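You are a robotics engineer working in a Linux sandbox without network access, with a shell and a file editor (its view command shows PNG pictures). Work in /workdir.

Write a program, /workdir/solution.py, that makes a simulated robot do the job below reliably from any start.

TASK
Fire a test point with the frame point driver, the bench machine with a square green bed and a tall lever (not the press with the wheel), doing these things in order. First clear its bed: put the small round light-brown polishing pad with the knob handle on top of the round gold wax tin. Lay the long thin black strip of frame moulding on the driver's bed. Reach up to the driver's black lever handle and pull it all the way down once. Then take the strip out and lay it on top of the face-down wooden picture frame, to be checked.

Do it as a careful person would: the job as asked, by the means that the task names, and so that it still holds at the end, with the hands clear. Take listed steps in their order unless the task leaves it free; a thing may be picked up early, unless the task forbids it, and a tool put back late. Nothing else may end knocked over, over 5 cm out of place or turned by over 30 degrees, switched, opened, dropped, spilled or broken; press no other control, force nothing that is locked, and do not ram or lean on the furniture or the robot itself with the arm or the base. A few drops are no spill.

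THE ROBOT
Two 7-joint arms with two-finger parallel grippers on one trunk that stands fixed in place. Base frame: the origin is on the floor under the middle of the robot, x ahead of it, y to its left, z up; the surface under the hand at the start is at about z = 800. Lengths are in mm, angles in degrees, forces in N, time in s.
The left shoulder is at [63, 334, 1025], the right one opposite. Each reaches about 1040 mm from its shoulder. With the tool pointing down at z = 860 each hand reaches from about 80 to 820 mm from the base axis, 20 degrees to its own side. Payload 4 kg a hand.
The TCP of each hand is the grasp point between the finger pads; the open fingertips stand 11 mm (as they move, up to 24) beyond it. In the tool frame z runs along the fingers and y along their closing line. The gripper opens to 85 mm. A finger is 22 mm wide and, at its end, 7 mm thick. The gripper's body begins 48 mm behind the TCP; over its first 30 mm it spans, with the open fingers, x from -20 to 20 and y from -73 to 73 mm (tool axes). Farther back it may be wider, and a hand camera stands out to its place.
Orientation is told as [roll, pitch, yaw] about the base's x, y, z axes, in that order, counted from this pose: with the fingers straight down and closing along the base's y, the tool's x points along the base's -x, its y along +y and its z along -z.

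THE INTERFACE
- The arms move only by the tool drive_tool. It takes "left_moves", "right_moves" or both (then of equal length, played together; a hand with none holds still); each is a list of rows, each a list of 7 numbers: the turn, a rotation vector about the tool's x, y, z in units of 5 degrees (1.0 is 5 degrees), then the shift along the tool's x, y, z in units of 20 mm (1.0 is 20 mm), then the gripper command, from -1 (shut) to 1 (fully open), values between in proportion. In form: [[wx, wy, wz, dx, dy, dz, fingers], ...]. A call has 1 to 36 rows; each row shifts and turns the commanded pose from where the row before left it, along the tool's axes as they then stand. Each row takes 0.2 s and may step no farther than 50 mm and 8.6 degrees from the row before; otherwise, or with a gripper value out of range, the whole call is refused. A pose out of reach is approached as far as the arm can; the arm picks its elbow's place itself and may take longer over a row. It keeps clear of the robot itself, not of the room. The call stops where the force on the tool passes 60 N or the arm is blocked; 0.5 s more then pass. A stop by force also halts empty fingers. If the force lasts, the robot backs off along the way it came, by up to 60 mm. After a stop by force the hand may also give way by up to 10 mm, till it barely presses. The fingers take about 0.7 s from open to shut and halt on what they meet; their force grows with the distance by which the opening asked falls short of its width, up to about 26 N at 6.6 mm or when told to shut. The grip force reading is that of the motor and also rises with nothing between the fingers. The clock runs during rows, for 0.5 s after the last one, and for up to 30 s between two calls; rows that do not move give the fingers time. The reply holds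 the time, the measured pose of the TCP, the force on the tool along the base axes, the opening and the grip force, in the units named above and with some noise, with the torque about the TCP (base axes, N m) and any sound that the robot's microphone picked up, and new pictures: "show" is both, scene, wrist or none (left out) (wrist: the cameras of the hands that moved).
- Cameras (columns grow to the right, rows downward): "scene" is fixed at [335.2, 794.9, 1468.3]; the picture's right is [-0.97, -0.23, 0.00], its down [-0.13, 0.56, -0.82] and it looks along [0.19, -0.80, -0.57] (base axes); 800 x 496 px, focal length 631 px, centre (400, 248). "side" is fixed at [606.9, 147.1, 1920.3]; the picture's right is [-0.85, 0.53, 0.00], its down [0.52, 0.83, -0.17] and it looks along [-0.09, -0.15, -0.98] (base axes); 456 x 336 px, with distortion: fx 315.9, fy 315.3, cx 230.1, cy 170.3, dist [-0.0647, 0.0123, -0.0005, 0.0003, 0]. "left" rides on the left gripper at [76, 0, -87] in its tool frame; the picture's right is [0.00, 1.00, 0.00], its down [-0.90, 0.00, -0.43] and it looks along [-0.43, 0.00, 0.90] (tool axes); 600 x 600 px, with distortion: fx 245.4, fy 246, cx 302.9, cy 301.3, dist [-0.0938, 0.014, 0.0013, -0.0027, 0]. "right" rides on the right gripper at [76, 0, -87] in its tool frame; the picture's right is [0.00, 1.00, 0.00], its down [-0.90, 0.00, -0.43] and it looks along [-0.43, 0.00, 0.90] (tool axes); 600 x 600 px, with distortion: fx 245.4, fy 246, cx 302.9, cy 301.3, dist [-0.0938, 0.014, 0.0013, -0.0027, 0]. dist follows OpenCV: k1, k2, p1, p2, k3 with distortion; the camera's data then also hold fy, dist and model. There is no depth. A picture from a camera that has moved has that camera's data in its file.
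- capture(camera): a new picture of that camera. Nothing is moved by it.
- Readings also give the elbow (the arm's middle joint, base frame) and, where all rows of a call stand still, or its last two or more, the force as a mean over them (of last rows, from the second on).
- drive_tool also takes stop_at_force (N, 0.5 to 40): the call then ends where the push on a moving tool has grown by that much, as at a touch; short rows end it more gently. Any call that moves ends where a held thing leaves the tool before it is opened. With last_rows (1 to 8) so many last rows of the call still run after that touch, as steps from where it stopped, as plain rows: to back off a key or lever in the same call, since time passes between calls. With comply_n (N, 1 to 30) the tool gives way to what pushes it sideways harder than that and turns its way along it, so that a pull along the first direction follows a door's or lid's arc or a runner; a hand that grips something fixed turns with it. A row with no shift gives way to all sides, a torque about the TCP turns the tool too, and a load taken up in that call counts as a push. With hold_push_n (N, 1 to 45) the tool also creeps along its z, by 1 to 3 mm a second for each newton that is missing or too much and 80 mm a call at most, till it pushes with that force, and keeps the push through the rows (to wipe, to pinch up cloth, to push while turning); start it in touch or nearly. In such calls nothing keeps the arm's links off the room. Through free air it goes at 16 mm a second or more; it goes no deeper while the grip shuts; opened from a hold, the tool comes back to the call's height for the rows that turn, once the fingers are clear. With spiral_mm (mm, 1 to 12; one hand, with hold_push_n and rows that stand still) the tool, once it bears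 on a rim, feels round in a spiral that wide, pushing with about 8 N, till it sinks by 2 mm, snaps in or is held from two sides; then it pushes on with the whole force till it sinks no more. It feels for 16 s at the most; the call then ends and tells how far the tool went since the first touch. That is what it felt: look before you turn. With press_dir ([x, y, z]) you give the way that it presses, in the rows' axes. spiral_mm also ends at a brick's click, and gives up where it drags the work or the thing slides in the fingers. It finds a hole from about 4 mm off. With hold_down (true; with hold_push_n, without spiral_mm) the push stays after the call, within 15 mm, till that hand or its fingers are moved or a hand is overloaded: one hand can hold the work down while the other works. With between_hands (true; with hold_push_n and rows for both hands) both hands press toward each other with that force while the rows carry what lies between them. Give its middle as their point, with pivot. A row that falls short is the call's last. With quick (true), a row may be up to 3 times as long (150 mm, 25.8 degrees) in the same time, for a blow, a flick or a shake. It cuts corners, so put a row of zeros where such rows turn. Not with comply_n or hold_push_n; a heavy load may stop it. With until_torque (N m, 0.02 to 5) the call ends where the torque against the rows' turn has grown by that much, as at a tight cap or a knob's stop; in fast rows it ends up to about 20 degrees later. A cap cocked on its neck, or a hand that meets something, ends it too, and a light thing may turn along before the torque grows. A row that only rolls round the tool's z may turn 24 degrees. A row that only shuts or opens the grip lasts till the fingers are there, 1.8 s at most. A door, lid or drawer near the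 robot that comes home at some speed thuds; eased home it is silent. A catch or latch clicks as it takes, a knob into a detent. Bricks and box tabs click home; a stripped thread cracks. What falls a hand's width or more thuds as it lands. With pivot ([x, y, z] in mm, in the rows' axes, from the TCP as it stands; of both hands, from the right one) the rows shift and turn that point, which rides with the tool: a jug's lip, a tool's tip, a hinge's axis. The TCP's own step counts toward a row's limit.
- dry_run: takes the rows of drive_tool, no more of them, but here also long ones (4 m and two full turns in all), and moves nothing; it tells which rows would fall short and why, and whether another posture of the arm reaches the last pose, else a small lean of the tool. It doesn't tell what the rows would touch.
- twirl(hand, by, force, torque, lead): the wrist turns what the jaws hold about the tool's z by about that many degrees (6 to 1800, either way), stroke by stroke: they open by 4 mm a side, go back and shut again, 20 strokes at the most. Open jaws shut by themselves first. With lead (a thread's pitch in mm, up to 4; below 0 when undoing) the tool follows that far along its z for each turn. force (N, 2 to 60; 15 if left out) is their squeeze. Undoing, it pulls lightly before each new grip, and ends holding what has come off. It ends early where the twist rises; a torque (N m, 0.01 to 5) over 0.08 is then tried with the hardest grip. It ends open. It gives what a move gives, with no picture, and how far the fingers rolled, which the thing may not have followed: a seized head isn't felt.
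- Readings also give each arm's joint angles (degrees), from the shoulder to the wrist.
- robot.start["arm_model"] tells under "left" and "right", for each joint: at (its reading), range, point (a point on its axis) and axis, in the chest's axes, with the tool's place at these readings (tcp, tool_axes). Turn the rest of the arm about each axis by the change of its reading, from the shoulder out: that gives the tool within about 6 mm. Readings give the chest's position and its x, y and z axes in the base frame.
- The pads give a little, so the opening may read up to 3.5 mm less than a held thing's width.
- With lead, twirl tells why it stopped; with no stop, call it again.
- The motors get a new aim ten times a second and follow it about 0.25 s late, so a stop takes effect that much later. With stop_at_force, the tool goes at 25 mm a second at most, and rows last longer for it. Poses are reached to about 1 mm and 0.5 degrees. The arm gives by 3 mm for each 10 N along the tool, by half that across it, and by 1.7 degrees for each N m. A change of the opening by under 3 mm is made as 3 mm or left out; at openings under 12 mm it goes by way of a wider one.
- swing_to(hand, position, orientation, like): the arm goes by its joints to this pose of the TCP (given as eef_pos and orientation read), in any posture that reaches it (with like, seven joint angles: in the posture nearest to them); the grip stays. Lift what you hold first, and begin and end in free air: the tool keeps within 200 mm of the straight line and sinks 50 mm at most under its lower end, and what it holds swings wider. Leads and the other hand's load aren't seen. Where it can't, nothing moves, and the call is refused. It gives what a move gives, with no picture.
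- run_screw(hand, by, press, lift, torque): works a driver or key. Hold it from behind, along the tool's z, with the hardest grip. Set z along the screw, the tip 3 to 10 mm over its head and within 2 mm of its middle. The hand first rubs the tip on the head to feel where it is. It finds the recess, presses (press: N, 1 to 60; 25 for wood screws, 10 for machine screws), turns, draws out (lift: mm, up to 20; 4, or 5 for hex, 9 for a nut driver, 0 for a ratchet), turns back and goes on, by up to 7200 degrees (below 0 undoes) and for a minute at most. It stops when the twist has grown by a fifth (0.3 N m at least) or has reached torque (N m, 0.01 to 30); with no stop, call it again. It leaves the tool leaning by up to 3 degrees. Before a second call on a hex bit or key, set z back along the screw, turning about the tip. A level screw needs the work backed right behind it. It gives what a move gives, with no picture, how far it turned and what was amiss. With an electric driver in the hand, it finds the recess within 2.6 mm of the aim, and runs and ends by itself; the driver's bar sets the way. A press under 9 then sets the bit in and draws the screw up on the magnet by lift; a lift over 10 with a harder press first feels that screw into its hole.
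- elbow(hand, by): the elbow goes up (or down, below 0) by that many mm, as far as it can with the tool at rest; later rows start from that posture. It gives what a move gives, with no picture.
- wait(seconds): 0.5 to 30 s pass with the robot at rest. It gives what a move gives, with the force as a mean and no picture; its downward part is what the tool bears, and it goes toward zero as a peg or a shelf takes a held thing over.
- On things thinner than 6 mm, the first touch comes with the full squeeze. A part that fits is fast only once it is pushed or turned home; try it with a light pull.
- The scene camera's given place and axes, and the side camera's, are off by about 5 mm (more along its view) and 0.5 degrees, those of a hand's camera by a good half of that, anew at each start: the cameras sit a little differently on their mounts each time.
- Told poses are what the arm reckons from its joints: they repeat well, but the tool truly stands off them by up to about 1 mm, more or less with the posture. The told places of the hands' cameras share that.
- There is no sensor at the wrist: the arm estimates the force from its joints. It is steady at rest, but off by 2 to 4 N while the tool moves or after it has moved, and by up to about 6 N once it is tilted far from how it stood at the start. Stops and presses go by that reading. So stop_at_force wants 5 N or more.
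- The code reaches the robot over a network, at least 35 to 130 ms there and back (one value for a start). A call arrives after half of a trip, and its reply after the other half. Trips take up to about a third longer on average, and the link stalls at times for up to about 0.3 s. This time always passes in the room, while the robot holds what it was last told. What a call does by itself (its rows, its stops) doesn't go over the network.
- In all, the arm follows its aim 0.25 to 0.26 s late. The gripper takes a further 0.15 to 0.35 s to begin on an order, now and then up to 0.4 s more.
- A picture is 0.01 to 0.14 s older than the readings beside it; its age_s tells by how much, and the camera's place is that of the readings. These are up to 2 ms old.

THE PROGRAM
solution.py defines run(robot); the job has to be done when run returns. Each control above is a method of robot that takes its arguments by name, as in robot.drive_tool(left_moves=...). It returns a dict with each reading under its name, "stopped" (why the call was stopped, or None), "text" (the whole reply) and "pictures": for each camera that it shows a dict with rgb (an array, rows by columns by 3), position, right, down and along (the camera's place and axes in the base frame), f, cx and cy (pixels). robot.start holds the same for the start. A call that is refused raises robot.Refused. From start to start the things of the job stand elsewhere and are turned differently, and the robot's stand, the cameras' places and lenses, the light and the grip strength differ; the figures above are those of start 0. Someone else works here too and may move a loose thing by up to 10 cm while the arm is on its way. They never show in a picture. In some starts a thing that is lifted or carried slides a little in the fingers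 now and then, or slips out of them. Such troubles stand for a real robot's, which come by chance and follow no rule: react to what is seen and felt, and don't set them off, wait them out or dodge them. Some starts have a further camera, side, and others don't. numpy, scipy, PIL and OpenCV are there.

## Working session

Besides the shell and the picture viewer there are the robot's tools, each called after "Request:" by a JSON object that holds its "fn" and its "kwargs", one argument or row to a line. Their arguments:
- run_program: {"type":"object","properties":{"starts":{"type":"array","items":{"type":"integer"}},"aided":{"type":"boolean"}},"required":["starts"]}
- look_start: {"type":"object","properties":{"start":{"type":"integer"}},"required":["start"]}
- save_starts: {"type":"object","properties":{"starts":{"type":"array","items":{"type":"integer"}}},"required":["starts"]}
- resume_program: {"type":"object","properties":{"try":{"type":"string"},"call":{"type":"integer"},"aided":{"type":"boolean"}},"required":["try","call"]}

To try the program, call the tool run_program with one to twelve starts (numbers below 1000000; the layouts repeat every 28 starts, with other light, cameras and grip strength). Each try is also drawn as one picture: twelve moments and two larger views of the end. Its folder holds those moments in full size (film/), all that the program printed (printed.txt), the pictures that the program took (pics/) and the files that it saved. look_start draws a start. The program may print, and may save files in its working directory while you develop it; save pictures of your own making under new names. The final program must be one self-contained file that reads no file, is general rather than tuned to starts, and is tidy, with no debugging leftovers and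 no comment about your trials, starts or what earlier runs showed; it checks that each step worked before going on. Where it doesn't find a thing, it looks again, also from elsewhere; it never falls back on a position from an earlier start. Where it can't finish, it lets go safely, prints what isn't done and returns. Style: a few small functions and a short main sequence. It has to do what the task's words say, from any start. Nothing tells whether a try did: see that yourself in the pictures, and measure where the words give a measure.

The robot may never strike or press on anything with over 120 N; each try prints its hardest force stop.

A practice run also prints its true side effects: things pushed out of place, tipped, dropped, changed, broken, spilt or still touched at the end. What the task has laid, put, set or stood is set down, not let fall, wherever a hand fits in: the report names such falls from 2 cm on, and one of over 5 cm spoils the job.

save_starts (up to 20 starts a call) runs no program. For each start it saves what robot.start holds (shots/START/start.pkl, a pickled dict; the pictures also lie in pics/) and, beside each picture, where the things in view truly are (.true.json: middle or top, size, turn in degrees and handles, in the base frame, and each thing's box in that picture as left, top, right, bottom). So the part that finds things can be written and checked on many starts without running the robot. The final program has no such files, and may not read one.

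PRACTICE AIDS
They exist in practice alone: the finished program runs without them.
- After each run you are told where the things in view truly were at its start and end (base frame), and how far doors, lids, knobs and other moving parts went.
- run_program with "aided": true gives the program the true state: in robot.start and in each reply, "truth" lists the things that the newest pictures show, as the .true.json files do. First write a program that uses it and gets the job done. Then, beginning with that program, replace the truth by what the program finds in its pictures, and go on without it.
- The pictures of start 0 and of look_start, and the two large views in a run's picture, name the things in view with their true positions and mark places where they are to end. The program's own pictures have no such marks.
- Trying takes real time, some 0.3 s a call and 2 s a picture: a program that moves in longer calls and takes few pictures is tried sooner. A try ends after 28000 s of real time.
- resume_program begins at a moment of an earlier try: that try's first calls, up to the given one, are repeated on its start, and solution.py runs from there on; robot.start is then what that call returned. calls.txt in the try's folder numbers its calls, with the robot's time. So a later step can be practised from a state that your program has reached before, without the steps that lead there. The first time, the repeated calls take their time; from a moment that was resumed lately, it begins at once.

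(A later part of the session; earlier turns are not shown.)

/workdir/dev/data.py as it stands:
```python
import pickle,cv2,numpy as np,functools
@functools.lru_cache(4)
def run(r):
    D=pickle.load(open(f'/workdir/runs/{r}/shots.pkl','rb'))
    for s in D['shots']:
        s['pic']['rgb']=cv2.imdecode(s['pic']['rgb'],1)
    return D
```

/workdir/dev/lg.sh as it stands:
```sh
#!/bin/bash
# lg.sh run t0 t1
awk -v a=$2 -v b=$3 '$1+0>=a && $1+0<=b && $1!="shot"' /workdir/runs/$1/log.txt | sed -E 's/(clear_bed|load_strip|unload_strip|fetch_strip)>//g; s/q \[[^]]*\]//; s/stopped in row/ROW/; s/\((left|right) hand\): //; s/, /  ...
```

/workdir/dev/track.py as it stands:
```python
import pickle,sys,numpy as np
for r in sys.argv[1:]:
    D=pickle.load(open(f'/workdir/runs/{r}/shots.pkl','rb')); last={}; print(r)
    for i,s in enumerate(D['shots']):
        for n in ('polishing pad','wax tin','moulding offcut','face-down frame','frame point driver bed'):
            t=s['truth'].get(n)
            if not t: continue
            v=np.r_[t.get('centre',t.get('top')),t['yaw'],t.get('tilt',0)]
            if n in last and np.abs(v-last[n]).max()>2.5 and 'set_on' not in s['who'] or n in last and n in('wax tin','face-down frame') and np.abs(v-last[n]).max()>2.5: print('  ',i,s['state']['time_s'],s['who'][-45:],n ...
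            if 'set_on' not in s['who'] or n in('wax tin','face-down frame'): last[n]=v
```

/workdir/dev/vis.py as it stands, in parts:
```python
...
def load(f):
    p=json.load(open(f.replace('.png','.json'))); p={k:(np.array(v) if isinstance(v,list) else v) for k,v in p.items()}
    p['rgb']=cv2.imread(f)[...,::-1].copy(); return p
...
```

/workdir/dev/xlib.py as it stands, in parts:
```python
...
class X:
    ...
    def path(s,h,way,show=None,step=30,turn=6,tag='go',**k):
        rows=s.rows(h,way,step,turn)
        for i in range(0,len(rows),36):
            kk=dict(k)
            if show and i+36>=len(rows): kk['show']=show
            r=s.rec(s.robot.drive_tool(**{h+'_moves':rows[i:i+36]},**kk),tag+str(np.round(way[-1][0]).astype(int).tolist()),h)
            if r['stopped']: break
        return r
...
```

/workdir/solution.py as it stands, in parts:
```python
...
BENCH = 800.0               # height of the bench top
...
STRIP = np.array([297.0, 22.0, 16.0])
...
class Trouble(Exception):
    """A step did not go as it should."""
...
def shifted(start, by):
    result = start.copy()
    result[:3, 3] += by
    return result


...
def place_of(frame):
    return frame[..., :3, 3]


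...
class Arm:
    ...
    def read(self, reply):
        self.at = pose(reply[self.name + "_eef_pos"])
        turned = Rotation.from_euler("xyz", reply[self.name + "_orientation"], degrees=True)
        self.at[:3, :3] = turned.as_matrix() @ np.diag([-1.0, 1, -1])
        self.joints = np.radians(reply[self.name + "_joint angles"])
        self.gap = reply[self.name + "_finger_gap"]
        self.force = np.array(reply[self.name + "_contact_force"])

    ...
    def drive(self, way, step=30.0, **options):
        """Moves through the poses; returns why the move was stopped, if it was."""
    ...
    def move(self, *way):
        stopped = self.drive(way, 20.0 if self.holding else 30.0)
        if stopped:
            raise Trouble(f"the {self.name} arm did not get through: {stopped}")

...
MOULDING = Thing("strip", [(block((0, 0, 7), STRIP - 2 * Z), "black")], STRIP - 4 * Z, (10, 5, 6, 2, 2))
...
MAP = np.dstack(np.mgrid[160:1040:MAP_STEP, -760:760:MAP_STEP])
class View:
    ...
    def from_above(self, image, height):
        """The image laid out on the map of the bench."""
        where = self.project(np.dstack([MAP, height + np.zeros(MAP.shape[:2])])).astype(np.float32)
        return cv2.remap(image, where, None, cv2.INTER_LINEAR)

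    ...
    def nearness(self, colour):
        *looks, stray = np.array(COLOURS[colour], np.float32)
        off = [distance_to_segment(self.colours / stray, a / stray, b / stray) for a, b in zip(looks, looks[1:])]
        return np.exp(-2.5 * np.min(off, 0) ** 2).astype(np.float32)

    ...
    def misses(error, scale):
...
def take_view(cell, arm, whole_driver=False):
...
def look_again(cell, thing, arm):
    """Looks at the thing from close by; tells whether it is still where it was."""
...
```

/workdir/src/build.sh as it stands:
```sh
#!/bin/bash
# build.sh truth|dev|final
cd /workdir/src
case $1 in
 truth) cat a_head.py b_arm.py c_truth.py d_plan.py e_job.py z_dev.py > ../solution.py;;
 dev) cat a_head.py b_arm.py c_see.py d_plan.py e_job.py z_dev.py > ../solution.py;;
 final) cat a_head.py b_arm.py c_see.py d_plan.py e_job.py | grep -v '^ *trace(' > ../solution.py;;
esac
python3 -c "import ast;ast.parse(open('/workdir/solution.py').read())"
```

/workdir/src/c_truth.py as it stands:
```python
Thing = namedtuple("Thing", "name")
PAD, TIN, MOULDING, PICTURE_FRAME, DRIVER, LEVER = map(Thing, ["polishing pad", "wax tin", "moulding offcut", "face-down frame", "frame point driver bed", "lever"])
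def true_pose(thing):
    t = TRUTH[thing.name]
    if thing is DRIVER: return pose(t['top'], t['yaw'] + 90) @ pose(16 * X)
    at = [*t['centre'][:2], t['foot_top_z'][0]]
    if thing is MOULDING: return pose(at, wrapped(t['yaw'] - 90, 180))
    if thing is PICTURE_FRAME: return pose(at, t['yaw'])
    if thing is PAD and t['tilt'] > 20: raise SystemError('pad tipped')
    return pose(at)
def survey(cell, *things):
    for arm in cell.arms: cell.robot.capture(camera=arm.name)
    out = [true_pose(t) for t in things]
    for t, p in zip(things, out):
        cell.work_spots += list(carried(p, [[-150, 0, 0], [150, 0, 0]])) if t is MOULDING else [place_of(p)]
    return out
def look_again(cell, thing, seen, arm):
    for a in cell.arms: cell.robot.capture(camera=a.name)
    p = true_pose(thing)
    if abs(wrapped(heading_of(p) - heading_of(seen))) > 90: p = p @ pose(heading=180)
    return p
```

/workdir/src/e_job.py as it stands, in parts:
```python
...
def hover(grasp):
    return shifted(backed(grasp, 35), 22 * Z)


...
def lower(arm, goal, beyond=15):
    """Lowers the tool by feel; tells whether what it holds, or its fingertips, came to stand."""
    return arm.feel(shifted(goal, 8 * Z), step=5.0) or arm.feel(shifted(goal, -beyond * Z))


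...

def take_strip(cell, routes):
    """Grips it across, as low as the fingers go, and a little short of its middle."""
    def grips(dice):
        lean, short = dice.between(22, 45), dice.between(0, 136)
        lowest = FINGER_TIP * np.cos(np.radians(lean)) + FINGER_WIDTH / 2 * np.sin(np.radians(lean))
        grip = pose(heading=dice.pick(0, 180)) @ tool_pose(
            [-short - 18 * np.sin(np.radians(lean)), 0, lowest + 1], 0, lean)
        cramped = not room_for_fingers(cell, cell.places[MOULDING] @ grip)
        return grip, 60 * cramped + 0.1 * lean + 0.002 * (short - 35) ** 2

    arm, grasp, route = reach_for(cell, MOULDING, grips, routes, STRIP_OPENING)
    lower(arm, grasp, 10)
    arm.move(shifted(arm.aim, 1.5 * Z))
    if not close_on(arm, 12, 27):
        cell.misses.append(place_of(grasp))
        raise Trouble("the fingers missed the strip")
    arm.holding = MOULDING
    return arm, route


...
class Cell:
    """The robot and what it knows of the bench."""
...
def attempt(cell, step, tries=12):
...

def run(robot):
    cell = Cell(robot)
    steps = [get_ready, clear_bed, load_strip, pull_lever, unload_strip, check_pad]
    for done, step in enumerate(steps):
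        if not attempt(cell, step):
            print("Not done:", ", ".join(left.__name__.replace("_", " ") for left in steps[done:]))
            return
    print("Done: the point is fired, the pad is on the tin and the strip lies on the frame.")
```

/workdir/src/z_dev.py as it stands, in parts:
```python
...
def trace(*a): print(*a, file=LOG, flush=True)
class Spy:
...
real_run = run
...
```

```bash
cd /workdir; python3 dev/track.py 015_start15 015_start5 015_start27; grep -E '^(find|again|mount|wall)' runs/015_start15/log.txt | cut -c1-120 | sed -n '1,22p'; grep -n 'take_strip' runs/015_start15/log.txt | head -12 | sed -E 's/q \[[^]]*\]//' | cut -c1-220
```

```text
015_start15
   15 91.6 clear_bed>survey polishing pad [882, -298, 838, 128, 0]
   22 151.2 load_strip>survey moulding offcut [638, 139, 808, 90, 0]
015_start5
   17 95.9 clear_bed>survey polishing pad [881, -248, 838, 81, 0]
   24 176.8 load_strip>survey moulding offcut [626, -265, 830, 1, 0]
   29 277.1 unload_strip>survey moulding offcut [523, -77, 828, -16, 2]
   33 326.4 unload_strip>survey moulding offcut [503, 7, 824, -33, 0]
015_start27
   13 59.1 >put_pad_on_tin>take_pad>reach_for>look_again polishing pad [453, -371, 847, 91, 0]
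   14 68.9 clear_bed>survey polishing pad [474, -381, 847, 91, 0]
   20 140.2 clear_bed>survey polishing pad [786, -301, 838, 67, 0]
   27 219.9 load_strip>survey moulding offcut [526, -314, 830, 1, 0]
   33 320.9 unload_strip>survey moulding offcut [410, -55, 824, -38, 0]
   37 369.2 unload_strip>survey moulding offcut [400, -52, 824, -36, 0]
mount left [ 0.03 -0.03 -0.35] [ 3.9 -0.5  2.8]
mount right [-0.07  0.26  0.22] [-1.6  0.5 -0.3]
find point driver 0.68 [ 587.9 -319.   822. ] 0.4 0.0
find wax tin 0.79 [ 881.9 -298.7  800. ] 0.0 0.0
find picture frame 0.66 [498.7 -48.7 800. ] 92.0 0.0
find strip 0.58 [697.9 111.2 800.3] -0.7 -1.4
wall 988.0
find wax tin 0.81 [ 881.9 -298.7  800. ] 0.0 0.0
find polishing pad 0.48 [ 511.5 -350.9  822. ] -24.1 0.0
again polishing pad 0.74 [ 509.1 -348.7  822. ] -16.9 0.0
again wax tin 0.19 [ 878.3 -298.7  800. ] 0.0 0.0
find wax tin 0.61 [ 881.8 -298.1  800. ] 0.0 0.0
find polishing pad 0.39 [ 887.1 -301.5  813. ] 23.6 0.0
find polishing pad 0.49 [ 885.8 -300.4  813. ] 7.7 0.0
find picture frame 0.75 [499.  -48.3 800. ] 92.0 0.0
find strip 0.63 [698.5 111.  798.5] -0.6 -0.8
again strip 0.82 [699.7 110.3 800. ] 0.1 0.0
find picture frame 0.72 [498.8 -48.5 800. ] 92.1 0.0
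find strip 0.62 [637.7 141.5 798. ] -0.2 -0.1
again strip 0.8 [637.8 139.  800. ] -0.3 0.0
find picture frame 0.76 [499.1 -48.4 800. ] 91.9 0.0
find strip 0.67 [639.8 141.9 797.5] -0.2 0.0
65:129.6 load_strip>take_strip>reach_for>swing right [624.8, 2.8, 1219.7] [0.3, 32.6, 179.8]  F [0.8, -0.9, 1.8] gap 85.0  
66:131.0 load_strip>take_strip>reach_for>set_fingers right [624.8, 2.7, 1219.9] [0.3, 32.6, 179.8]  F [1.0, -1.0, 1.9] gap 30.8  
67:134.0 load_strip>take_strip>reach_for>move right [601.9, 113.3, 879.2] [-0.2, 32.8, 179.2]  F [0.7, -0.7, 1.6] gap 30.8  
68:shot 21 load_strip>take_strip>reach_for>look_again right
70:135.6 load_strip>take_strip>reach_for>move right [603.0, 111.6, 878.8] [-0.3, 32.7, 179.7]  F [1.3, -0.6, 1.6] gap 30.8  
71:138.5 load_strip>take_strip>lower>feel right [620.7, 111.9, 841.0] [-0.7, 32.9, 179.5]  F [2.4, 0.1, 2.3] gap 30.8 stopped in row 10 (right hand): the force on the tool changed by as much as 
72:139.3 load_strip>take_strip>move right [619.9, 111.0, 841.4] [-0.4, 32.5, 179.7]  F [2.5, -0.3, 1.9] gap 30.8  
73:140.6 load_strip>take_strip>close_on>set_fingers right [619.9, 111.0, 842.5] [-0.4, 32.6, 179.7]  F [2.1, -0.3, 1.5] gap 0.0  
82:164.9 load_strip>take_strip>reach_for>swing right [474.1, 9.1, 1219.7] [-0.1, 21.9, 179.7]  F [0.9, 0.7, 1.1] gap 84.7  
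83:166.3 load_strip>take_strip>reach_for>set_fingers right [474.1, 8.9, 1219.5] [-0.1, 21.8, 179.8]  F [0.0, 0.0, 1.1] gap 30.8  
84:169.6 load_strip>take_strip>reach_for>move right [535.3, 141.5, 881.0] [-0.1, 21.9, 179.7]  F [0.9, 0.6, 0.7] gap 30.8  
85:shot 24 load_strip>take_strip>reach_for>look_again right
```

```bash
cd /workdir; dev/lg.sh 015_start15 165 205 200 | grep -v -E '^(find|again)'; ls runs/015_start15/pics | sed -n 20,30p
```

```text
166.3 take_strip>reach_for>set_fingers right [474.1 8.9 1219.5] [-0.1 21.8 179.8]  F [0.0 0.0 1.1] gap 30.8  
169.6 take_strip>reach_for>move right [535.3 141.5 881.0] [-0.1 21.9 179.7]  F [0.9 0.6 0.7] gap 30.8  
171.2 take_strip>reach_for>move right [535.6 138.7 881.4] [-0.1 21.9 179.7]  F [0.4 0.5 1.2] gap 30.8  
173.7 take_strip>lower>feel right [545.6 139.1 848.2] [-0.3 21.9 179.8]  F [0.7 0.0 2.2] gap 30.8 ROW 10 touch
174.5 take_strip>move right [545.5 138.7 849.0] [0.1 22.2 180.0]  F [1.2 0.4 1.5] gap 30.8  
175.7 take_strip>close_on>set_fingers right [545.6 138.7 849.0] [0.1 22.2 179.9]  F [1.3 0.4 1.5] gap 0.0  
176.9 make_safe>set_fingers right [545.6 138.7 849.0] [0.1 22.2 179.9]  F [1.3 0.4 1.4] gap 8.0  
180.7 make_safe>withdraw>move right [477.7 34.7 1219.6] [0.1 22.1 180.0]  F [0.7 -0.6 0.9] gap 8.0  
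182.3 make_safe>withdraw>set_fingers right [477.5 34.8 1219.7] [0.1 22.2 180.0]  F [0.4 -0.6 1.1] gap 85.0  
185.4 make_safe>withdraw>swing right [299.8 -259.7 1270.0] [0.1 25.0 180.0]  F [0.4 1.4 0.1] gap 85.0  
198.2 take_strip>reach_for>swing right [519.2 -4.5 1220.4] [0.0 28.4 180.0]  F [0.9 0.6 1.4] gap 85.0  
199.6 take_strip>reach_for>set_fingers right [519.0 -4.6 1219.8] [0.0 28.4 180.0]  F [1.1 0.2 1.5] gap 30.8  
202.9 take_strip>reach_for>move right [557.8 142.3 879.2] [0.1 28.5 179.5]  F [0.6 -0.6 0.3] gap 30.8  
204.5 take_strip>reach_for>move right [558.8 138.8 880.3] [0.0 28.5 179.5]  F [0.1 0.7 0.7] gap 30.8  
015_right.png
017_right.json
017_right.png
020_right.json
020_right.png
021_left.json
021_left.png
022_right.json
022_right.png
023_left.json
023_left.png
```

```bash
cd /workdir/dev; python3 -c "
import data,cv2,numpy as np
D=data.run('015_start15');S=D['shots']
print([ (i,s['who'][-20:],s['camera']) for i,s in enumerate(S)][21:28])
im=np.hstack([S[22]['pic']['rgb'],S[24]['pic']['rgb']])
cv2.imwrite('/tmp/a.png',im[...,::-1])
for n,t in S[22]['truth'].items():
    if 'book' in n or 'offcut' in n: print(n,{k:v for k,v in t.items() if k in('centre','size','yaw')})
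"; python3 - <<'E'
import json,glob
for f in sorted(glob.glob('/workdir/shots/15/pics/*.true.json'))[:4]:
    for t in json.load(open(f)) if isinstance(json.load(open(f)),list) else json.load(open(f)).get('things',[]):
        if 'book' in t['name']: print(f[-25:],t)
E
```

```text
[(21, 'reach_for>look_again', 'right'), (22, 'load_strip>survey', 'left'), (23, 'load_strip>survey', 'right'), (24, 'reach_for>look_again', 'right'), (25, 'load_strip>survey', 'left'), (26, 'load_strip>survey', 'right'), (27, 'reach_for>look_again', 'right')]
moulding offcut {'centre': [638.0, 139.0, 808.0], 'size': [22.0, 297.0, 16.0], 'yaw': 90.0}
warped book {'centre': [520.0, 230.0, 815.0], 'size': [130.0, 190.0, 30.0], 'yaw': -90.0}
book press wheel {'centre': [560.0, -706.0, 1024.0]}
book press platen {'centre': [560.0, -700.0, 902.0]}
book press {'centre': [560.0, -700.0, 902.0], 'size': [320.0, 250.0, 205.0], 'yaw': -90.0}
5/pics/000_left.true.json {'name': 'warped book', 'centre': [520.0, 230.0, 815.0], 'size': [130.0, 190.0, 30.0], 'yaw': -90.0, 'tilt': 0, 'foot_top_z': [800.0, 830.0], 'box': [197, 265, 282, 363]}
/pics/000_right.true.json {'name': 'warped book', 'centre': [520.0, 230.0, 815.0], 'size': [130.0, 190.0, 30.0], 'yaw': -90.0, 'tilt': 0, 'foot_top_z': [800.0, 830.0], 'box': [445, 280, 517, 350]}
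/pics/000_scene.true.json {'name': 'warped book', 'centre': [520.0, 230.0, 815.0], 'size': [130.0, 190.0, 30.0], 'yaw': -90.0, 'tilt': 0, 'foot_top_z': [800.0, 830.0], 'box': [419, 160, 501, 217]}
5/pics/000_side.true.json {'name': 'warped book', 'centre': [520.0, 230.0, 815.0], 'size': [130.0, 190.0, 30.0], 'yaw': -90.0, 'tilt': 0, 'foot_top_z': [800.0, 830.0], 'box': [233, 227, 294, 274]}
```

View /tmp/a.png

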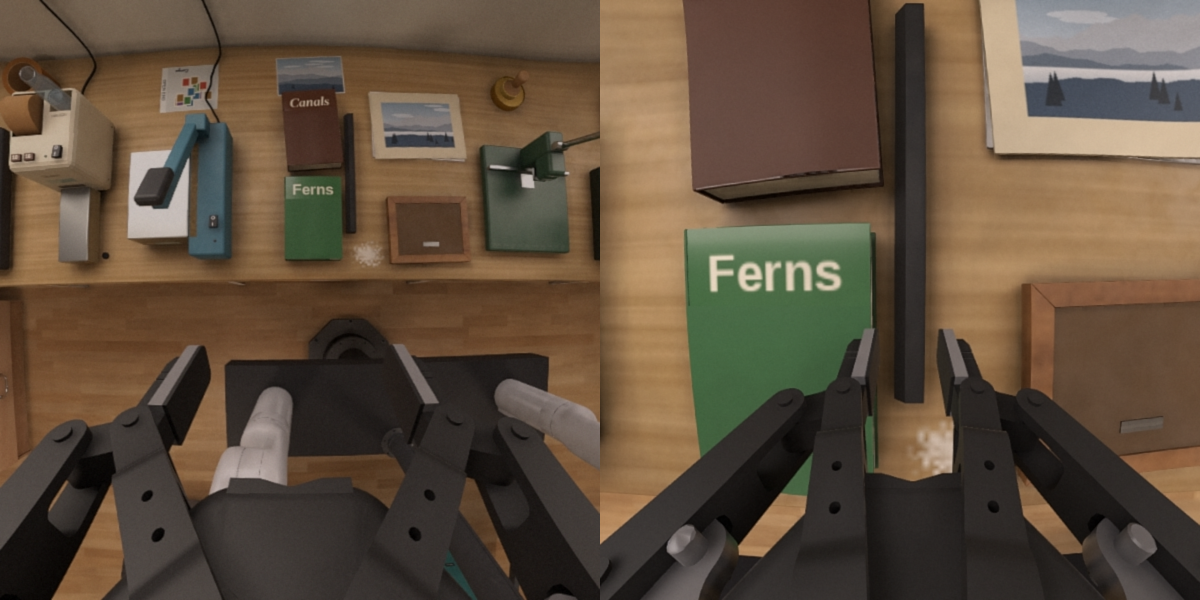

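```bash
cd /workdir; grep -n -E ' 18[0-9]\.' runs/015_start15/calls.txt | cut -c1-100; python3 - <<'E'
import re
p='/workdir/src/e_job.py'; s=open(p).read()
s=s.replace('''def take_strip(cell, routes):''','''def slide_strip_clear(cell, arm):
    """Slides it under the shut fingertips toward the side that shows more bare bench."""
    strip, view = cell.places[MOULDING], take_view(cell, arm)
    along, across = np.moveaxis((MAP - place_of(strip)[:2]) @ strip[:2, :2], -1, 0)
    beside = (np.abs(along) < STRIP[0] / 2) & (np.abs(np.abs(across) - 40) < 20)
    wood = view.from_above(view.nearness("wood") * view.known, BENCH)
    away = np.sign(np.sum(wood * beside * np.sign(across))) * strip[:3, 1]
    trace('slide', away, np.sum(wood * beside * (across > 0)), np.sum(wood * beside * (across < 0)))
    if lower(arm, shifted(strip @ arm.grip, STRIP[2] * Z + 3 * away), 6):
        arm.drive([shifted(arm.aim, 30 * away)], 3.0, hold_push_n=8.0, press_dir=(-arm.aim[2, :3]).tolist())
    arm.move(shifted(arm.aim, 30 * Z))


def take_strip(cell, routes):''')
s=s.replace('''        cell.misses.append(place_of(grasp))
        raise Trouble("the fingers missed the strip")''','''        cell.misses.append(place_of(grasp))
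        arm.move(hover(grasp))
        if arm.gap < 8 and look_again(cell, MOULDING, arm) and place_of(cell.places[MOULDING])[2] < BENCH + 8:
            slide_strip_clear(cell, arm)
        raise Trouble("the fingers missed the strip")''')
open(p,'w').write(s)
p='/workdir/src/z_dev.py'; s=open(p).read()
s=s.replace('''def run(robot):
    try: real_run(Spy(robot))''','''RESUME = None
def resumed(robot):
    source, steps = RESUME
    robot.start = {**pickle.load(open(f'/workdir/runs/{source}/shots.pkl', 'rb'))['start'], **robot.start}
    cell = Cell(robot)
    for step in steps: print(step.__name__, attempt(cell, step, 4))
def run(robot):
    try: (resumed if RESUME else real_run)(Spy(robot))''')
open(p,'w').write(s)
E
src/build.sh dev; echo "RESUME = ('015_start15', [get_ready, load_strip])" >> solution.py
```

```text
72:72 180.7 s drive_tool
73:73 182.3 s drive_tool
74:74 185.4 s swing_to
75:75 185.5 s capture
76:76 185.6 s capture
```

Request:
{"fn": "resume_program", "kwargs": {
  "try": "015_start15",
  "call": 74,
  "aided": true
}}

```text
start 15: the program ran to its end; ended at 315 s after 65 calls; force stops 0; side effects: none; picture: runs/016_start15/film.png
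truly, at the start (base frame, mm): polishing pad middle [510.0, -350.0, 847.0], turned 90.0 degrees; wax tin middle [880.0, -300.0, 808.0], turned 90.0 degrees; moulding offcut middle [698.0, 111.0, 808.0], turned 90.0 degrees; frame point driver bed top [569.0, -320.0, 822.0], turned -90.0 degrees; frame point driver lever middle [625.0, -320.0, 1050.0], turned to -0.0 degrees (shut 0.0, open 62.0); face-down frame middle [500.0, -50.0, 808.0], turned -88.0 degrees; bag sealer arm middle [574.0, 488.0, 959.0], turned to -0.0 degrees (shut 0.0, open 28.0); bag sealer power switch middle [500.0, 442.0, 870.0], turned to -7.0 degrees (shut -7.0, open 7.0); warped book middle [520.0, 230.0, 815.0], turned -90.0 degrees; bag sealer middle [580.0, 530.0, 847.0], turned -90.0 degrees
truly, at the end (base frame, mm): polishing pad middle [882.0, -298.0, 838.0], turned 128.0 degrees; wax tin middle [880.0, -300.0, 808.0], turned 90.0 degrees; moulding offcut middle [625.0, -317.0, 830.0], turned 0.0 degrees; frame point driver bed top [569.0, -320.0, 822.0], turned -90.0 degrees; frame point driver lever middle [625.0, -320.0, 1050.0], turned to -0.0 degrees (shut 0.0, open 62.0); face-down frame middle [500.0, -50.0, 808.0], turned -88.0 degrees
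truly, parts that move: frame point driver lever turns from 0 (shut) to 62 (open) degrees: -0 at the start, -0 to -0 on the way, -0 at the end; bag sealer arm turns from 0 (shut) to 28 (open) degrees: -0 at the start, -0 to -0 on the way, -0 at the end; bag sealer power switch turns from -7 (shut) to 7 (open) degrees: -7 at the start, -7 to -7 on the way, -7 at the end; frame point driver ram slides from 0 (shut) to 30 (open) mm: -0 at the start, -0 to -0 on the way, -0 at the end; book press wheel turns from 0 (shut) to 1800 (open) degrees: 0 at the start, 0 to 0 on the way, 0 at the end; book press platen slides from 0 (shut) to 60 (open) mm: -0 at the start, -0 to -0 on the way, -0 at the end
get_ready True
load strip: the fingers missed the strip
load_strip True
```

```bash
cd /workdir; python3 dev/track.py 016_start15; grep -E '^(slide|mount)' runs/016_start15/log.txt; grep -E 'slide_strip|close_on' runs/016_start15/log.txt | sed -E 's/q \[[^]]*\]//; s/load_strip>take_strip>//' | cut -c1-200;  grep -h -E '^(mount)' runs/015_start15/log.txt
```

```text
016_start15
   16 260.0 resumed>load_strip>survey moulding offcut [638, 118, 808, 95, 0]
   19 315.0 resumed>load_strip>survey moulding offcut [625, -317, 830, 0, 0]
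mount left [ 0.05 -0.09 -0.31] [ 3.2 -0.7 -0. ]
mount right [-0.12  0.36  0.09] [-1.1  0.7 -0.7]
slide [-0.00539704 -0.99998544 -0.        ] 2.3556325 439.99417
240.1 resumed>close_on>set_fingers right [571.7, 140.1, 848.9] [-0.3, 40.6, 179.3]  F [0.9, 0.0, 1.1] gap 0.0  
shot 15 resumed>slide_strip_clear right
244.1 resumed>slide_strip_clear>lower>feel right [576.9, 135.6, 850.0] [0.3, 40.6, 179.8]  F [1.1, -1.1, 2.5] gap 0.0  
246.5 resumed>slide_strip_clear>lower>feel right [576.0, 135.5, 841.3] [0.4, 40.5, 179.9]  F [1.4, -0.4, 2.7] gap 0.0 stopped in row 7 (right hand): the force on the tool changed by as much as  
249.1 resumed>slide_strip_clear right [577.0, 108.5, 840.9] [-0.5, 40.7, 179.5]  F [1.9, 3.4, 6.9] gap 0.0  
249.9 resumed>slide_strip_clear>move right [576.5, 105.0, 865.1] [0.0, 40.2, 179.8]  F [2.1, -1.0, 1.0] gap 0.0  
286.4 resumed>close_on>set_fingers right [579.1, 112.8, 825.7] [-0.2, 41.1, -174.7]  F [1.1, -0.1, 2.2] gap 22.0  
mount left [ 0.03 -0.03 -0.35] [ 3.9 -0.5  2.8]
mount right [-0.07  0.26  0.22] [-1.6  0.5 -0.3]
```

```bash
cd /workdir; dev/lg.sh 015_start5 30 100 150 | grep -v -E '^(find|again)' | head -16; cat dev/fake.py; cat dev/evall.sh; python3 - <<'E'
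import sys; sys.path.insert(0,'/workdir/dev')
import data
for r in ('012_start0','012_start3'):
    D=data.run(r); print(r,[(i,s['who'][-14:],s['camera'][0],s['truth']['polishing pad'].get('tilt')) for i,s in enumerate(D['shots'])][:40])
E
```

```text
30.8 get_ready>swing right [520.0 -300.1 1269.7] [0.2 25.0 -99.9]  F [2.0 -0.3 0.7] gap 85.2  
36.6 get_ready>swing right [299.9 -260.2 1270.5] [-0.3 25.2 -180.0]  F [1.9 -1.6 0.4] gap 85.2  
62.4 put_pad_on_tin>take_pad>reach_for>swing right [513.3 -414.4 1219.8] [0.1 36.6 148.1]  F [0.0 -1.3 -2.0] gap 85.2  
63.6 put_pad_on_tin>take_pad>reach_for>set_fingers right [513.2 -414.4 1219.9] [0.1 36.6 148.1]  F [0.0 -1.2 -2.0] gap 60.4  
66.4 put_pad_on_tin>take_pad>reach_for>move right [494.7 -287.9 918.5] [0.2 36.7 148.1]  F [1.9 -2.1 -2.3] gap 60.0  
67.8 put_pad_on_tin>take_pad>reach_for>move right [489.8 -287.0 918.5] [0.1 36.6 148.1]  F [2.0 -2.3 -2.5] gap 60.4  
70.6 put_pad_on_tin>take_pad>feel right [508.0 -298.9 867.7] [0.2 36.6 148.1]  F [0.4 -1.2 -1.0] gap 60.4  
72.0 put_pad_on_tin>take_pad>close_on>set_fingers right [508.3 -298.1 868.2] [0.1 36.6 148.1]  F [0.2 -1.2 -0.6] gap 28.3  
74.3 put_pad_on_tin>set_on>carry>move right [508.0 -298.4 882.5] [0.1 36.6 148.1]  F [0.7 -2.1 -2.1] gap 28.3  
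80.9 put_pad_on_tin>set_on>carry>move right [880.3 -247.2 882.0] [-0.2 36.6 139.2]  F [-1.5 -0.1 -2.2] gap 28.1  
82.4 put_pad_on_tin>set_on>land>lower>feel right [880.6 -247.1 867.3] [-0.2 36.7 139.2]  F [-1.0 -0.3 -1.5] gap 28.1  
84.8 put_pad_on_tin>set_on>land>lower>feel right [881.2 -247.5 859.0] [-0.2 36.6 139.2]  F [-0.6 -2.2 -1.7] gap 28.3 ROW 9 touch
86.3 put_pad_on_tin>let_go>set_fingers right [880.3 -246.9 858.8] [-0.2 36.6 139.2]  F [-0.5 -1.7 -2.6] gap 53.5  
87.3 put_pad_on_tin>let_go>move right [859.4 -230.3 894.8] [-0.2 36.7 139.2]  F [0.7 -0.4 -2.7] gap 53.5  
91.3 put_pad_on_tin>let_go>withdraw>move right [715.0 -363.7 1220.6] [-0.3 36.6 139.1]  F [0.8 -1.1 -2.6] gap 53.5  
92.8 put_pad_on_tin>let_go>withdraw>set_fingers right [715.4 -363.6 1219.7] [-0.3 36.6 139.1]  F [0.8 -1.6 -2.3] gap 85.2  
"""Kinematic stand-in for the robot: checks plans offline (perception replaced by truth)."""
import sys,time,os,numpy as np,types,traceback
sys.path.insert(0,'/workdir'); from tr import start,truth
src=''.join(open('/workdir/src/'+f).read() for f in ['a_head.py','b_arm.py','c_see.py','d_plan.py','e_job.py'])
M=types.ModuleType('M'); M.trace=lambda *a:None; exec(compile(src,'sol','exec'),M.__dict__)
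class Refused(Exception): pass
class Fake:
    Refused=Refused
    def __init__(s,n):
        s.start=start(n); T=truth(n); b=T['frame point driver bed']['top']; s.d=M.pose([b[0]+16,b[1],822]); o=lambda x,y,z,h=0:M.pose([b[0]+x,b[1]+y,z],h)
        s.P={M.DRIVER:s.d,M.PAD:o(-59,-30,822),M.TIN:o(311,20,800),M.MOULDING:o(129,431,800),M.PICTURE_FRAME:o(-69,270,800,-88)}; s.P0=dict(s.P); s.wall=b[0]+431
        s.A={h:M.Arm(s,h) for h in M.HANDS}; s.q={h:a.joints for h,a in s.A.items()}; s.gap={h:85 for h in s.A}; s.aim={h:a.at for h,a in s.A.items()}; s.held=None
    def reply(s,stopped=None):
        r={'stopped':stopped,'text':''}
        for h,a in s.A.items():
            T=a.forward(s.q[h][None])[0][0]
            r.update({h+'_eef_pos':T[:3,3],h+'_orientation':M.Rotation.from_matrix(T[:3,:3]@np.diag([-1.,1,-1])).as_euler('xyz',degrees=True),h+'_joint angles':np.degrees(s.q[h]),h+'_finger_gap':s.gap[h],h+'_contact_force':[0,0,0]})
        return r
    def swing_to(s,hand,position,orientation,like):
        s.q[hand]=np.radians(like); s.aim[hand]=s.A[hand].forward(s.q[hand][None])[0][0]; return s.reply()
    def drive_tool(s,stop_at_force=None,**k):
        (n,rows),=k.items(); h=n.split('_')[0]; a=s.A[h]; who=[f.name for f in traceback.extract_stack()]; stop=None
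        if 'lower' in who and np.linalg.norm(rows[0][3:6])<=0.101: stop='touch'; rows=rows[:4]
        for r in rows:
            assert np.linalg.norm(r[:3])*5<=8.6 and np.linalg.norm(r[3:6])*20<=50 and -1<=r[6]<=1
            D=np.eye(4); D[:3,:3]=M.Rotation.from_rotvec(np.radians(5*np.array(r[:3]))).as_matrix(); D[:3,3]=20*np.array(r[3:6])
            s.aim[h]=s.aim[h]@D; s.q[h]=a.solve(s.q[h][None],s.aim[h][None],4)[0]
        if M.apart(a.forward(s.q[h][None])[0][0],s.aim[h])>6: stop='short'
        g=(r[6]+1)*42.5; t=M.PAD if 'take_pad' in who else M.MOULDING if 'take_strip' in who else None
        if g==0 and t and 'close_on' in who: s.held=(t,np.linalg.inv(s.aim[h])@s.P[t])
        if g>0 and s.held:
            P=s.aim[h]@s.held[1]; s.P[s.held[0]]=M.settled(s.cell,s.held[0],M.pose(P[:3,3]-(12*M.Z if 'stand_pad_up' in who else 0),M.heading_of(P))); s.held=None
        s.gap[h]=max(g,23)
        return s.reply(stop)
def survey(cell,*things):
    for t in things: cell.places[t]=cell.robot.P[t]
    return [cell.places[t] for t in things]
def get_ready(cell):
    f=cell.robot; f.cell=cell; cell.places.update(f.P); cell.wall=f.wall; P=f.P0
    for a in cell.arms: M.go_to_lookout(a,M.LOOKOUTS[0])
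    cell.work_spots=[P[M.TIN][:3,3],P[M.PICTURE_FRAME][:3,3],*M.carried(P[M.MOULDING],[[-148,0,0],[148,0,0]])]
M.survey,M.get_ready,M.look_again=survey,get_ready,lambda *a:True
M.press_to_stop=lambda cell,arm:not arm.drive(M.lever_arc(cell,arm.grip,0,62),12.)
def show(f):
    def g(cell,*a,**k):
        out=f(cell,*a,**k); arm,plan,post=out; cost=M.rehearse(cell,arm,[plan],post[None],**k)[0]
        print(' |',arm.name[0],'%.0f/%.0f'%(cost-plan.cost,plan.cost),'l%.0f'%np.degrees(np.arccos(-plan.way[2][2,2])),end='')
        return out
    return g
M.choose=show(M.choose)
if __name__=='__main__':
    for n in map(int,sys.argv[1:]):
        print('start',n,truth(n)['frame point driver bed']['top'][:2],end=''); M.run(Fake(n))
#!/bin/bash
cd /workdir/dev; export OMP_NUM_THREADS=1; A=(); B=(); i=0
for r in "$@"; do ((i++%2)) && A+=($r) || B+=($r); done
python3 ev.py /tmp/a.pkl ${A[@]} > /tmp/a.txt 2>&1 &  python3 ev.py /tmp/b.pkl ${B[@]} > /tmp/b.txt 2>&1; wait
cat /tmp/a.txt /tmp/b.txt | sed 's/_start/_/; s/polishing //; s/picture //' | cut -c1-110 | head -${N:-24}
python3 - <<'E'
import pickle,numpy as np,vis
(Ra,Ba),(Rb,Bb)=[pickle.load(open(f'/tmp/{x}.pkl','rb')) for x in 'ab']; np.set_printoptions(precision=1,suppress=True)
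for k in sorted({*Ra,*Rb}):
    v=np.array(Ra.get(k,[])+Rb.get(k,[]))
    if len(v): print(*k,len(v),'score %.2f %.2f'%(v[:,0].min(),np.median(v[:,0])),'mean',v[:,1:5].mean(0),'sd',v[:,1:5].std(0))
if Ba+Bb: vis.sheet((Ba+Bb)[:18],6,'/tmp/a.png')
E
012_start0 [(0, '_things>survey', 'l', 0), (1, '_things>survey', 'r', 0), (2, '_things>survey', 'l', 0), (3, '_things>survey', 'r', 0), (4, 'd_round>survey', 'l', 0), (5, 'd_round>survey', 'r', 0), (6, 'ach>look_again', 'l', 0), (7, 'ach>look_again', 'r', 0), (8, 'und>look_again', 'l', 0), (9, 'und>look_again', 'r', 0), (10, 'pad_round', 'r', 1), (11, 'survey', 'l', 0), (12, 'survey', 'r', 0), (13, 'd_round>survey', 'l', 0), (14, 'd_round>survey', 'r', 0), (15, 'ach>look_again', 'l', 0), (16, 'ach>look_again', 'r', 0), (17, 'und>look_again', 'l', 0), (18, 'und>look_again', 'r', 0), (19, 'pad_round', 'l', 4), (20, 'survey', 'l', 0), (21, 'survey', 'r', 0), (22, 'd_round>survey', 'l', 0), (23, 'd_round>survey', 'r', 0), (24, 'ach>look_again', 'l', 0), (25, 'ach>look_again', 'r', 0), (26, 'und>look_again', 'l', 0), (27, 'und>look_again', 'r', 0), (28, 'pad_round', 'l', 5), (29, 'survey', 'l', 9), (30, 'survey', 'r', 9), (31, 'd_round>survey', 'l', 9), (32, 'd_round>survey', 'r', 9), (33, 'ach>look_again', 'l', 9), (34, 'ach>look_again', 'r', 9), (35, 'und>look_again', 'l', 9), (36, 'und>look_again', 'r', 9), (37, 'pad_round', 'r', 1), (38, 'survey', 'l', 105), (39, 'survey', 'r', 105)]
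012_start3 [(0, '_things>survey', 'l', 0), (1, '_things>survey', 'r', 0), (2, '_things>survey', 'l', 0), (3, '_things>survey', 'r', 0), (4, 'd_round>survey', 'l', 0), (5, 'd_round>survey', 'r', 0), (6, 'ach>look_again', 'l', 0), (7, 'ach>look_again', 'r', 0), (8, 'und>look_again', 'l', 0), (9, 'und>look_again', 'r', 0), (10, 'survey', 'l', 0), (11, 'survey', 'r', 0), (12, 'd_round>survey', 'l', 0), (13, 'd_round>survey', 'r', 0), (14, 'ach>look_again', 'l', 0), (15, 'ach>look_again', 'r', 0), (16, 'und>look_again', 'l', 0), (17, 'und>look_again', 'r', 0), (18, 'pad_round', 'r', 4), (19, 'survey', 'l', 0), (20, 'survey', 'r', 0), (21, 'd_round>survey', 'l', 0), (22, 'd_round>survey', 'r', 0), (23, 'ach>look_again', 'l', 0), (24, 'ach>look_again', 'r', 0), (25, 'und>look_again', 'l', 0), (26, 'und>look_again', 'r', 0), (27, 'pad_round', 'r', 0), (28, 'survey', 'l', 8), (29, 'survey', 'r', 8), (30, 'd_round>survey', 'l', 8), (31, 'd_round>survey', 'r', 8), (32, 'ach>look_again', 'l', 8), (33, 'ach>look_again', 'r', 8), (34, 'und>look_again', 'l', 8), (35, 'und>look_again', 'r', 8), (36, 'survey', 'l', 0), (37, 'survey', 'r', 0), (38, 'd_round>survey', 'l', 0), (39, 'd_round>survey', 'r', 0)]
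```

```bash
cd /workdir/dev; cat vis.py | head -30; python3 - <<'E'
import data
D=data.run('012_start0'); s=D['shots'][38]
print(s['truth']['polishing pad']); print(s['truth']['moulding offcut']); print(s['truth']['face-down frame']); print(len(D['shots']), list(D['start'])[:4], nproc:=__import__('os').cpu_count())
print([(i,s['who'][-14:],s['camera'][0],s['truth']['polishing pad'].get('tilt')) for i,s in enumerate(D['shots'])][40:])
E
```

```text
import numpy as np, cv2, json
def load(f):
    p=json.load(open(f.replace('.png','.json'))); p={k:(np.array(v) if isinstance(v,list) else v) for k,v in p.items()}
    p['rgb']=cv2.imread(f)[...,::-1].copy(); return p
def project(pic,P):
    d=np.asarray(P,float)-pic['position']; z=np.maximum(d@pic['along'],1e-3); x=d@pic['right']/z; y=d@pic['down']/z
    k1,k2,p1,p2,k3=pic.get('dist',np.zeros(5)); r=x*x+y*y; s=1+r*(k1+r*(k2+r*k3))
    return np.stack([pic['cx']+pic['f']*(x*s+2*p1*x*y+p2*(r+2*x*x)),pic['cy']+pic.get('fy',pic['f'])*(y*s+p1*(r+2*y*y)+2*p2*x*y)],-1)
def plane(pic,o,u,v,ur,vr,sc,grid=10):
    us=np.arange(ur[0],ur[1],1/sc); vs=np.arange(vr[1],vr[0],-1/sc)
    P=np.array(o)+us[None,:,None]*np.array(u)+vs[:,None,None]*np.array(v)
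    m=project(pic,P).astype(np.float32); im=cv2.remap(pic['rgb'][...,::-1],m[...,0],m[...,1],cv2.INTER_CUBIC)
    im=(255*(im/255)**0.7).astype(np.uint8); ov=im.copy()
    for a in range(int(np.ceil(ur[0]/grid)*grid),ur[1],grid):
        c=int((a-ur[0])*sc); cv2.line(ov,(c,0),(c,2000),(255,255,0),1)
        if a%(2*grid)==0: cv2.putText(im,str(a),(c-10,12),0,0.4,(0,0,255));cv2.putText(ov,str(a),(c-10,12),0,0.4,(0,0,255))
    for a in range(int(np.ceil(vr[0]/grid)*grid),vr[1],grid):
        c=int((vr[1]-a)*sc); cv2.line(ov,(0,c),(2000,c),(255,255,0),1)
        if a%(2*grid)==0: cv2.putText(im,str(a),(0,c+4),0,0.4,(0,0,255));cv2.putText(ov,str(a),(0,c+4),0,0.4,(0,0,255))
    return cv2.addWeighted(im,.75,ov,.25,0)
def sheet(ims,cols,out):
    H=max(i.shape[0] for i in ims);W=max(i.shape[1] for i in ims)
    ims=[np.pad(i,((0,H-i.shape[0]),(0,W-i.shape[1]),(0,0))) for i in ims]
    while len(ims)%cols: ims.append(ims[0]*0)
    cv2.imwrite(out,np.vstack([np.hstack(ims[i:i+cols]) for i in range(0,len(ims),cols)]))
{'name': 'polishing pad', 'centre': [798.0, -286.0, 820.0], 'size': [50.0, 50.0, 50.0], 'yaw': 30.0, 'tilt': 105, 'foot_top_z': [781.0, 860.0]}
{'name': 'moulding offcut', 'centre': [648.0, 311.0, 808.0], 'size': [22.0, 297.0, 16.0], 'yaw': 90.0, 'tilt': 0, 'foot_top_z': [800.0, 816.0]}
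{'name': 'face-down frame', 'centre': [450.0, 150.0, 808.0], 'size': [200.0, 160.0, 16.0], 'yaw': -88.0, 'tilt': 0, 'foot_top_z': [800.0, 816.0]}
48 ['stopped', 'text', 'time_s', 'left_eef_pos'] 2
[(40, 'd_round>survey', 'l', 105), (41, 'd_round>survey', 'r', 105), (42, 'survey', 'l', 105), (43, 'survey', 'r', 105), (44, 'd_round>survey', 'l', 105), (45, 'd_round>survey', 'r', 105), (46, 'survey', 'l', 105), (47, 'survey', 'r', 105)]
```

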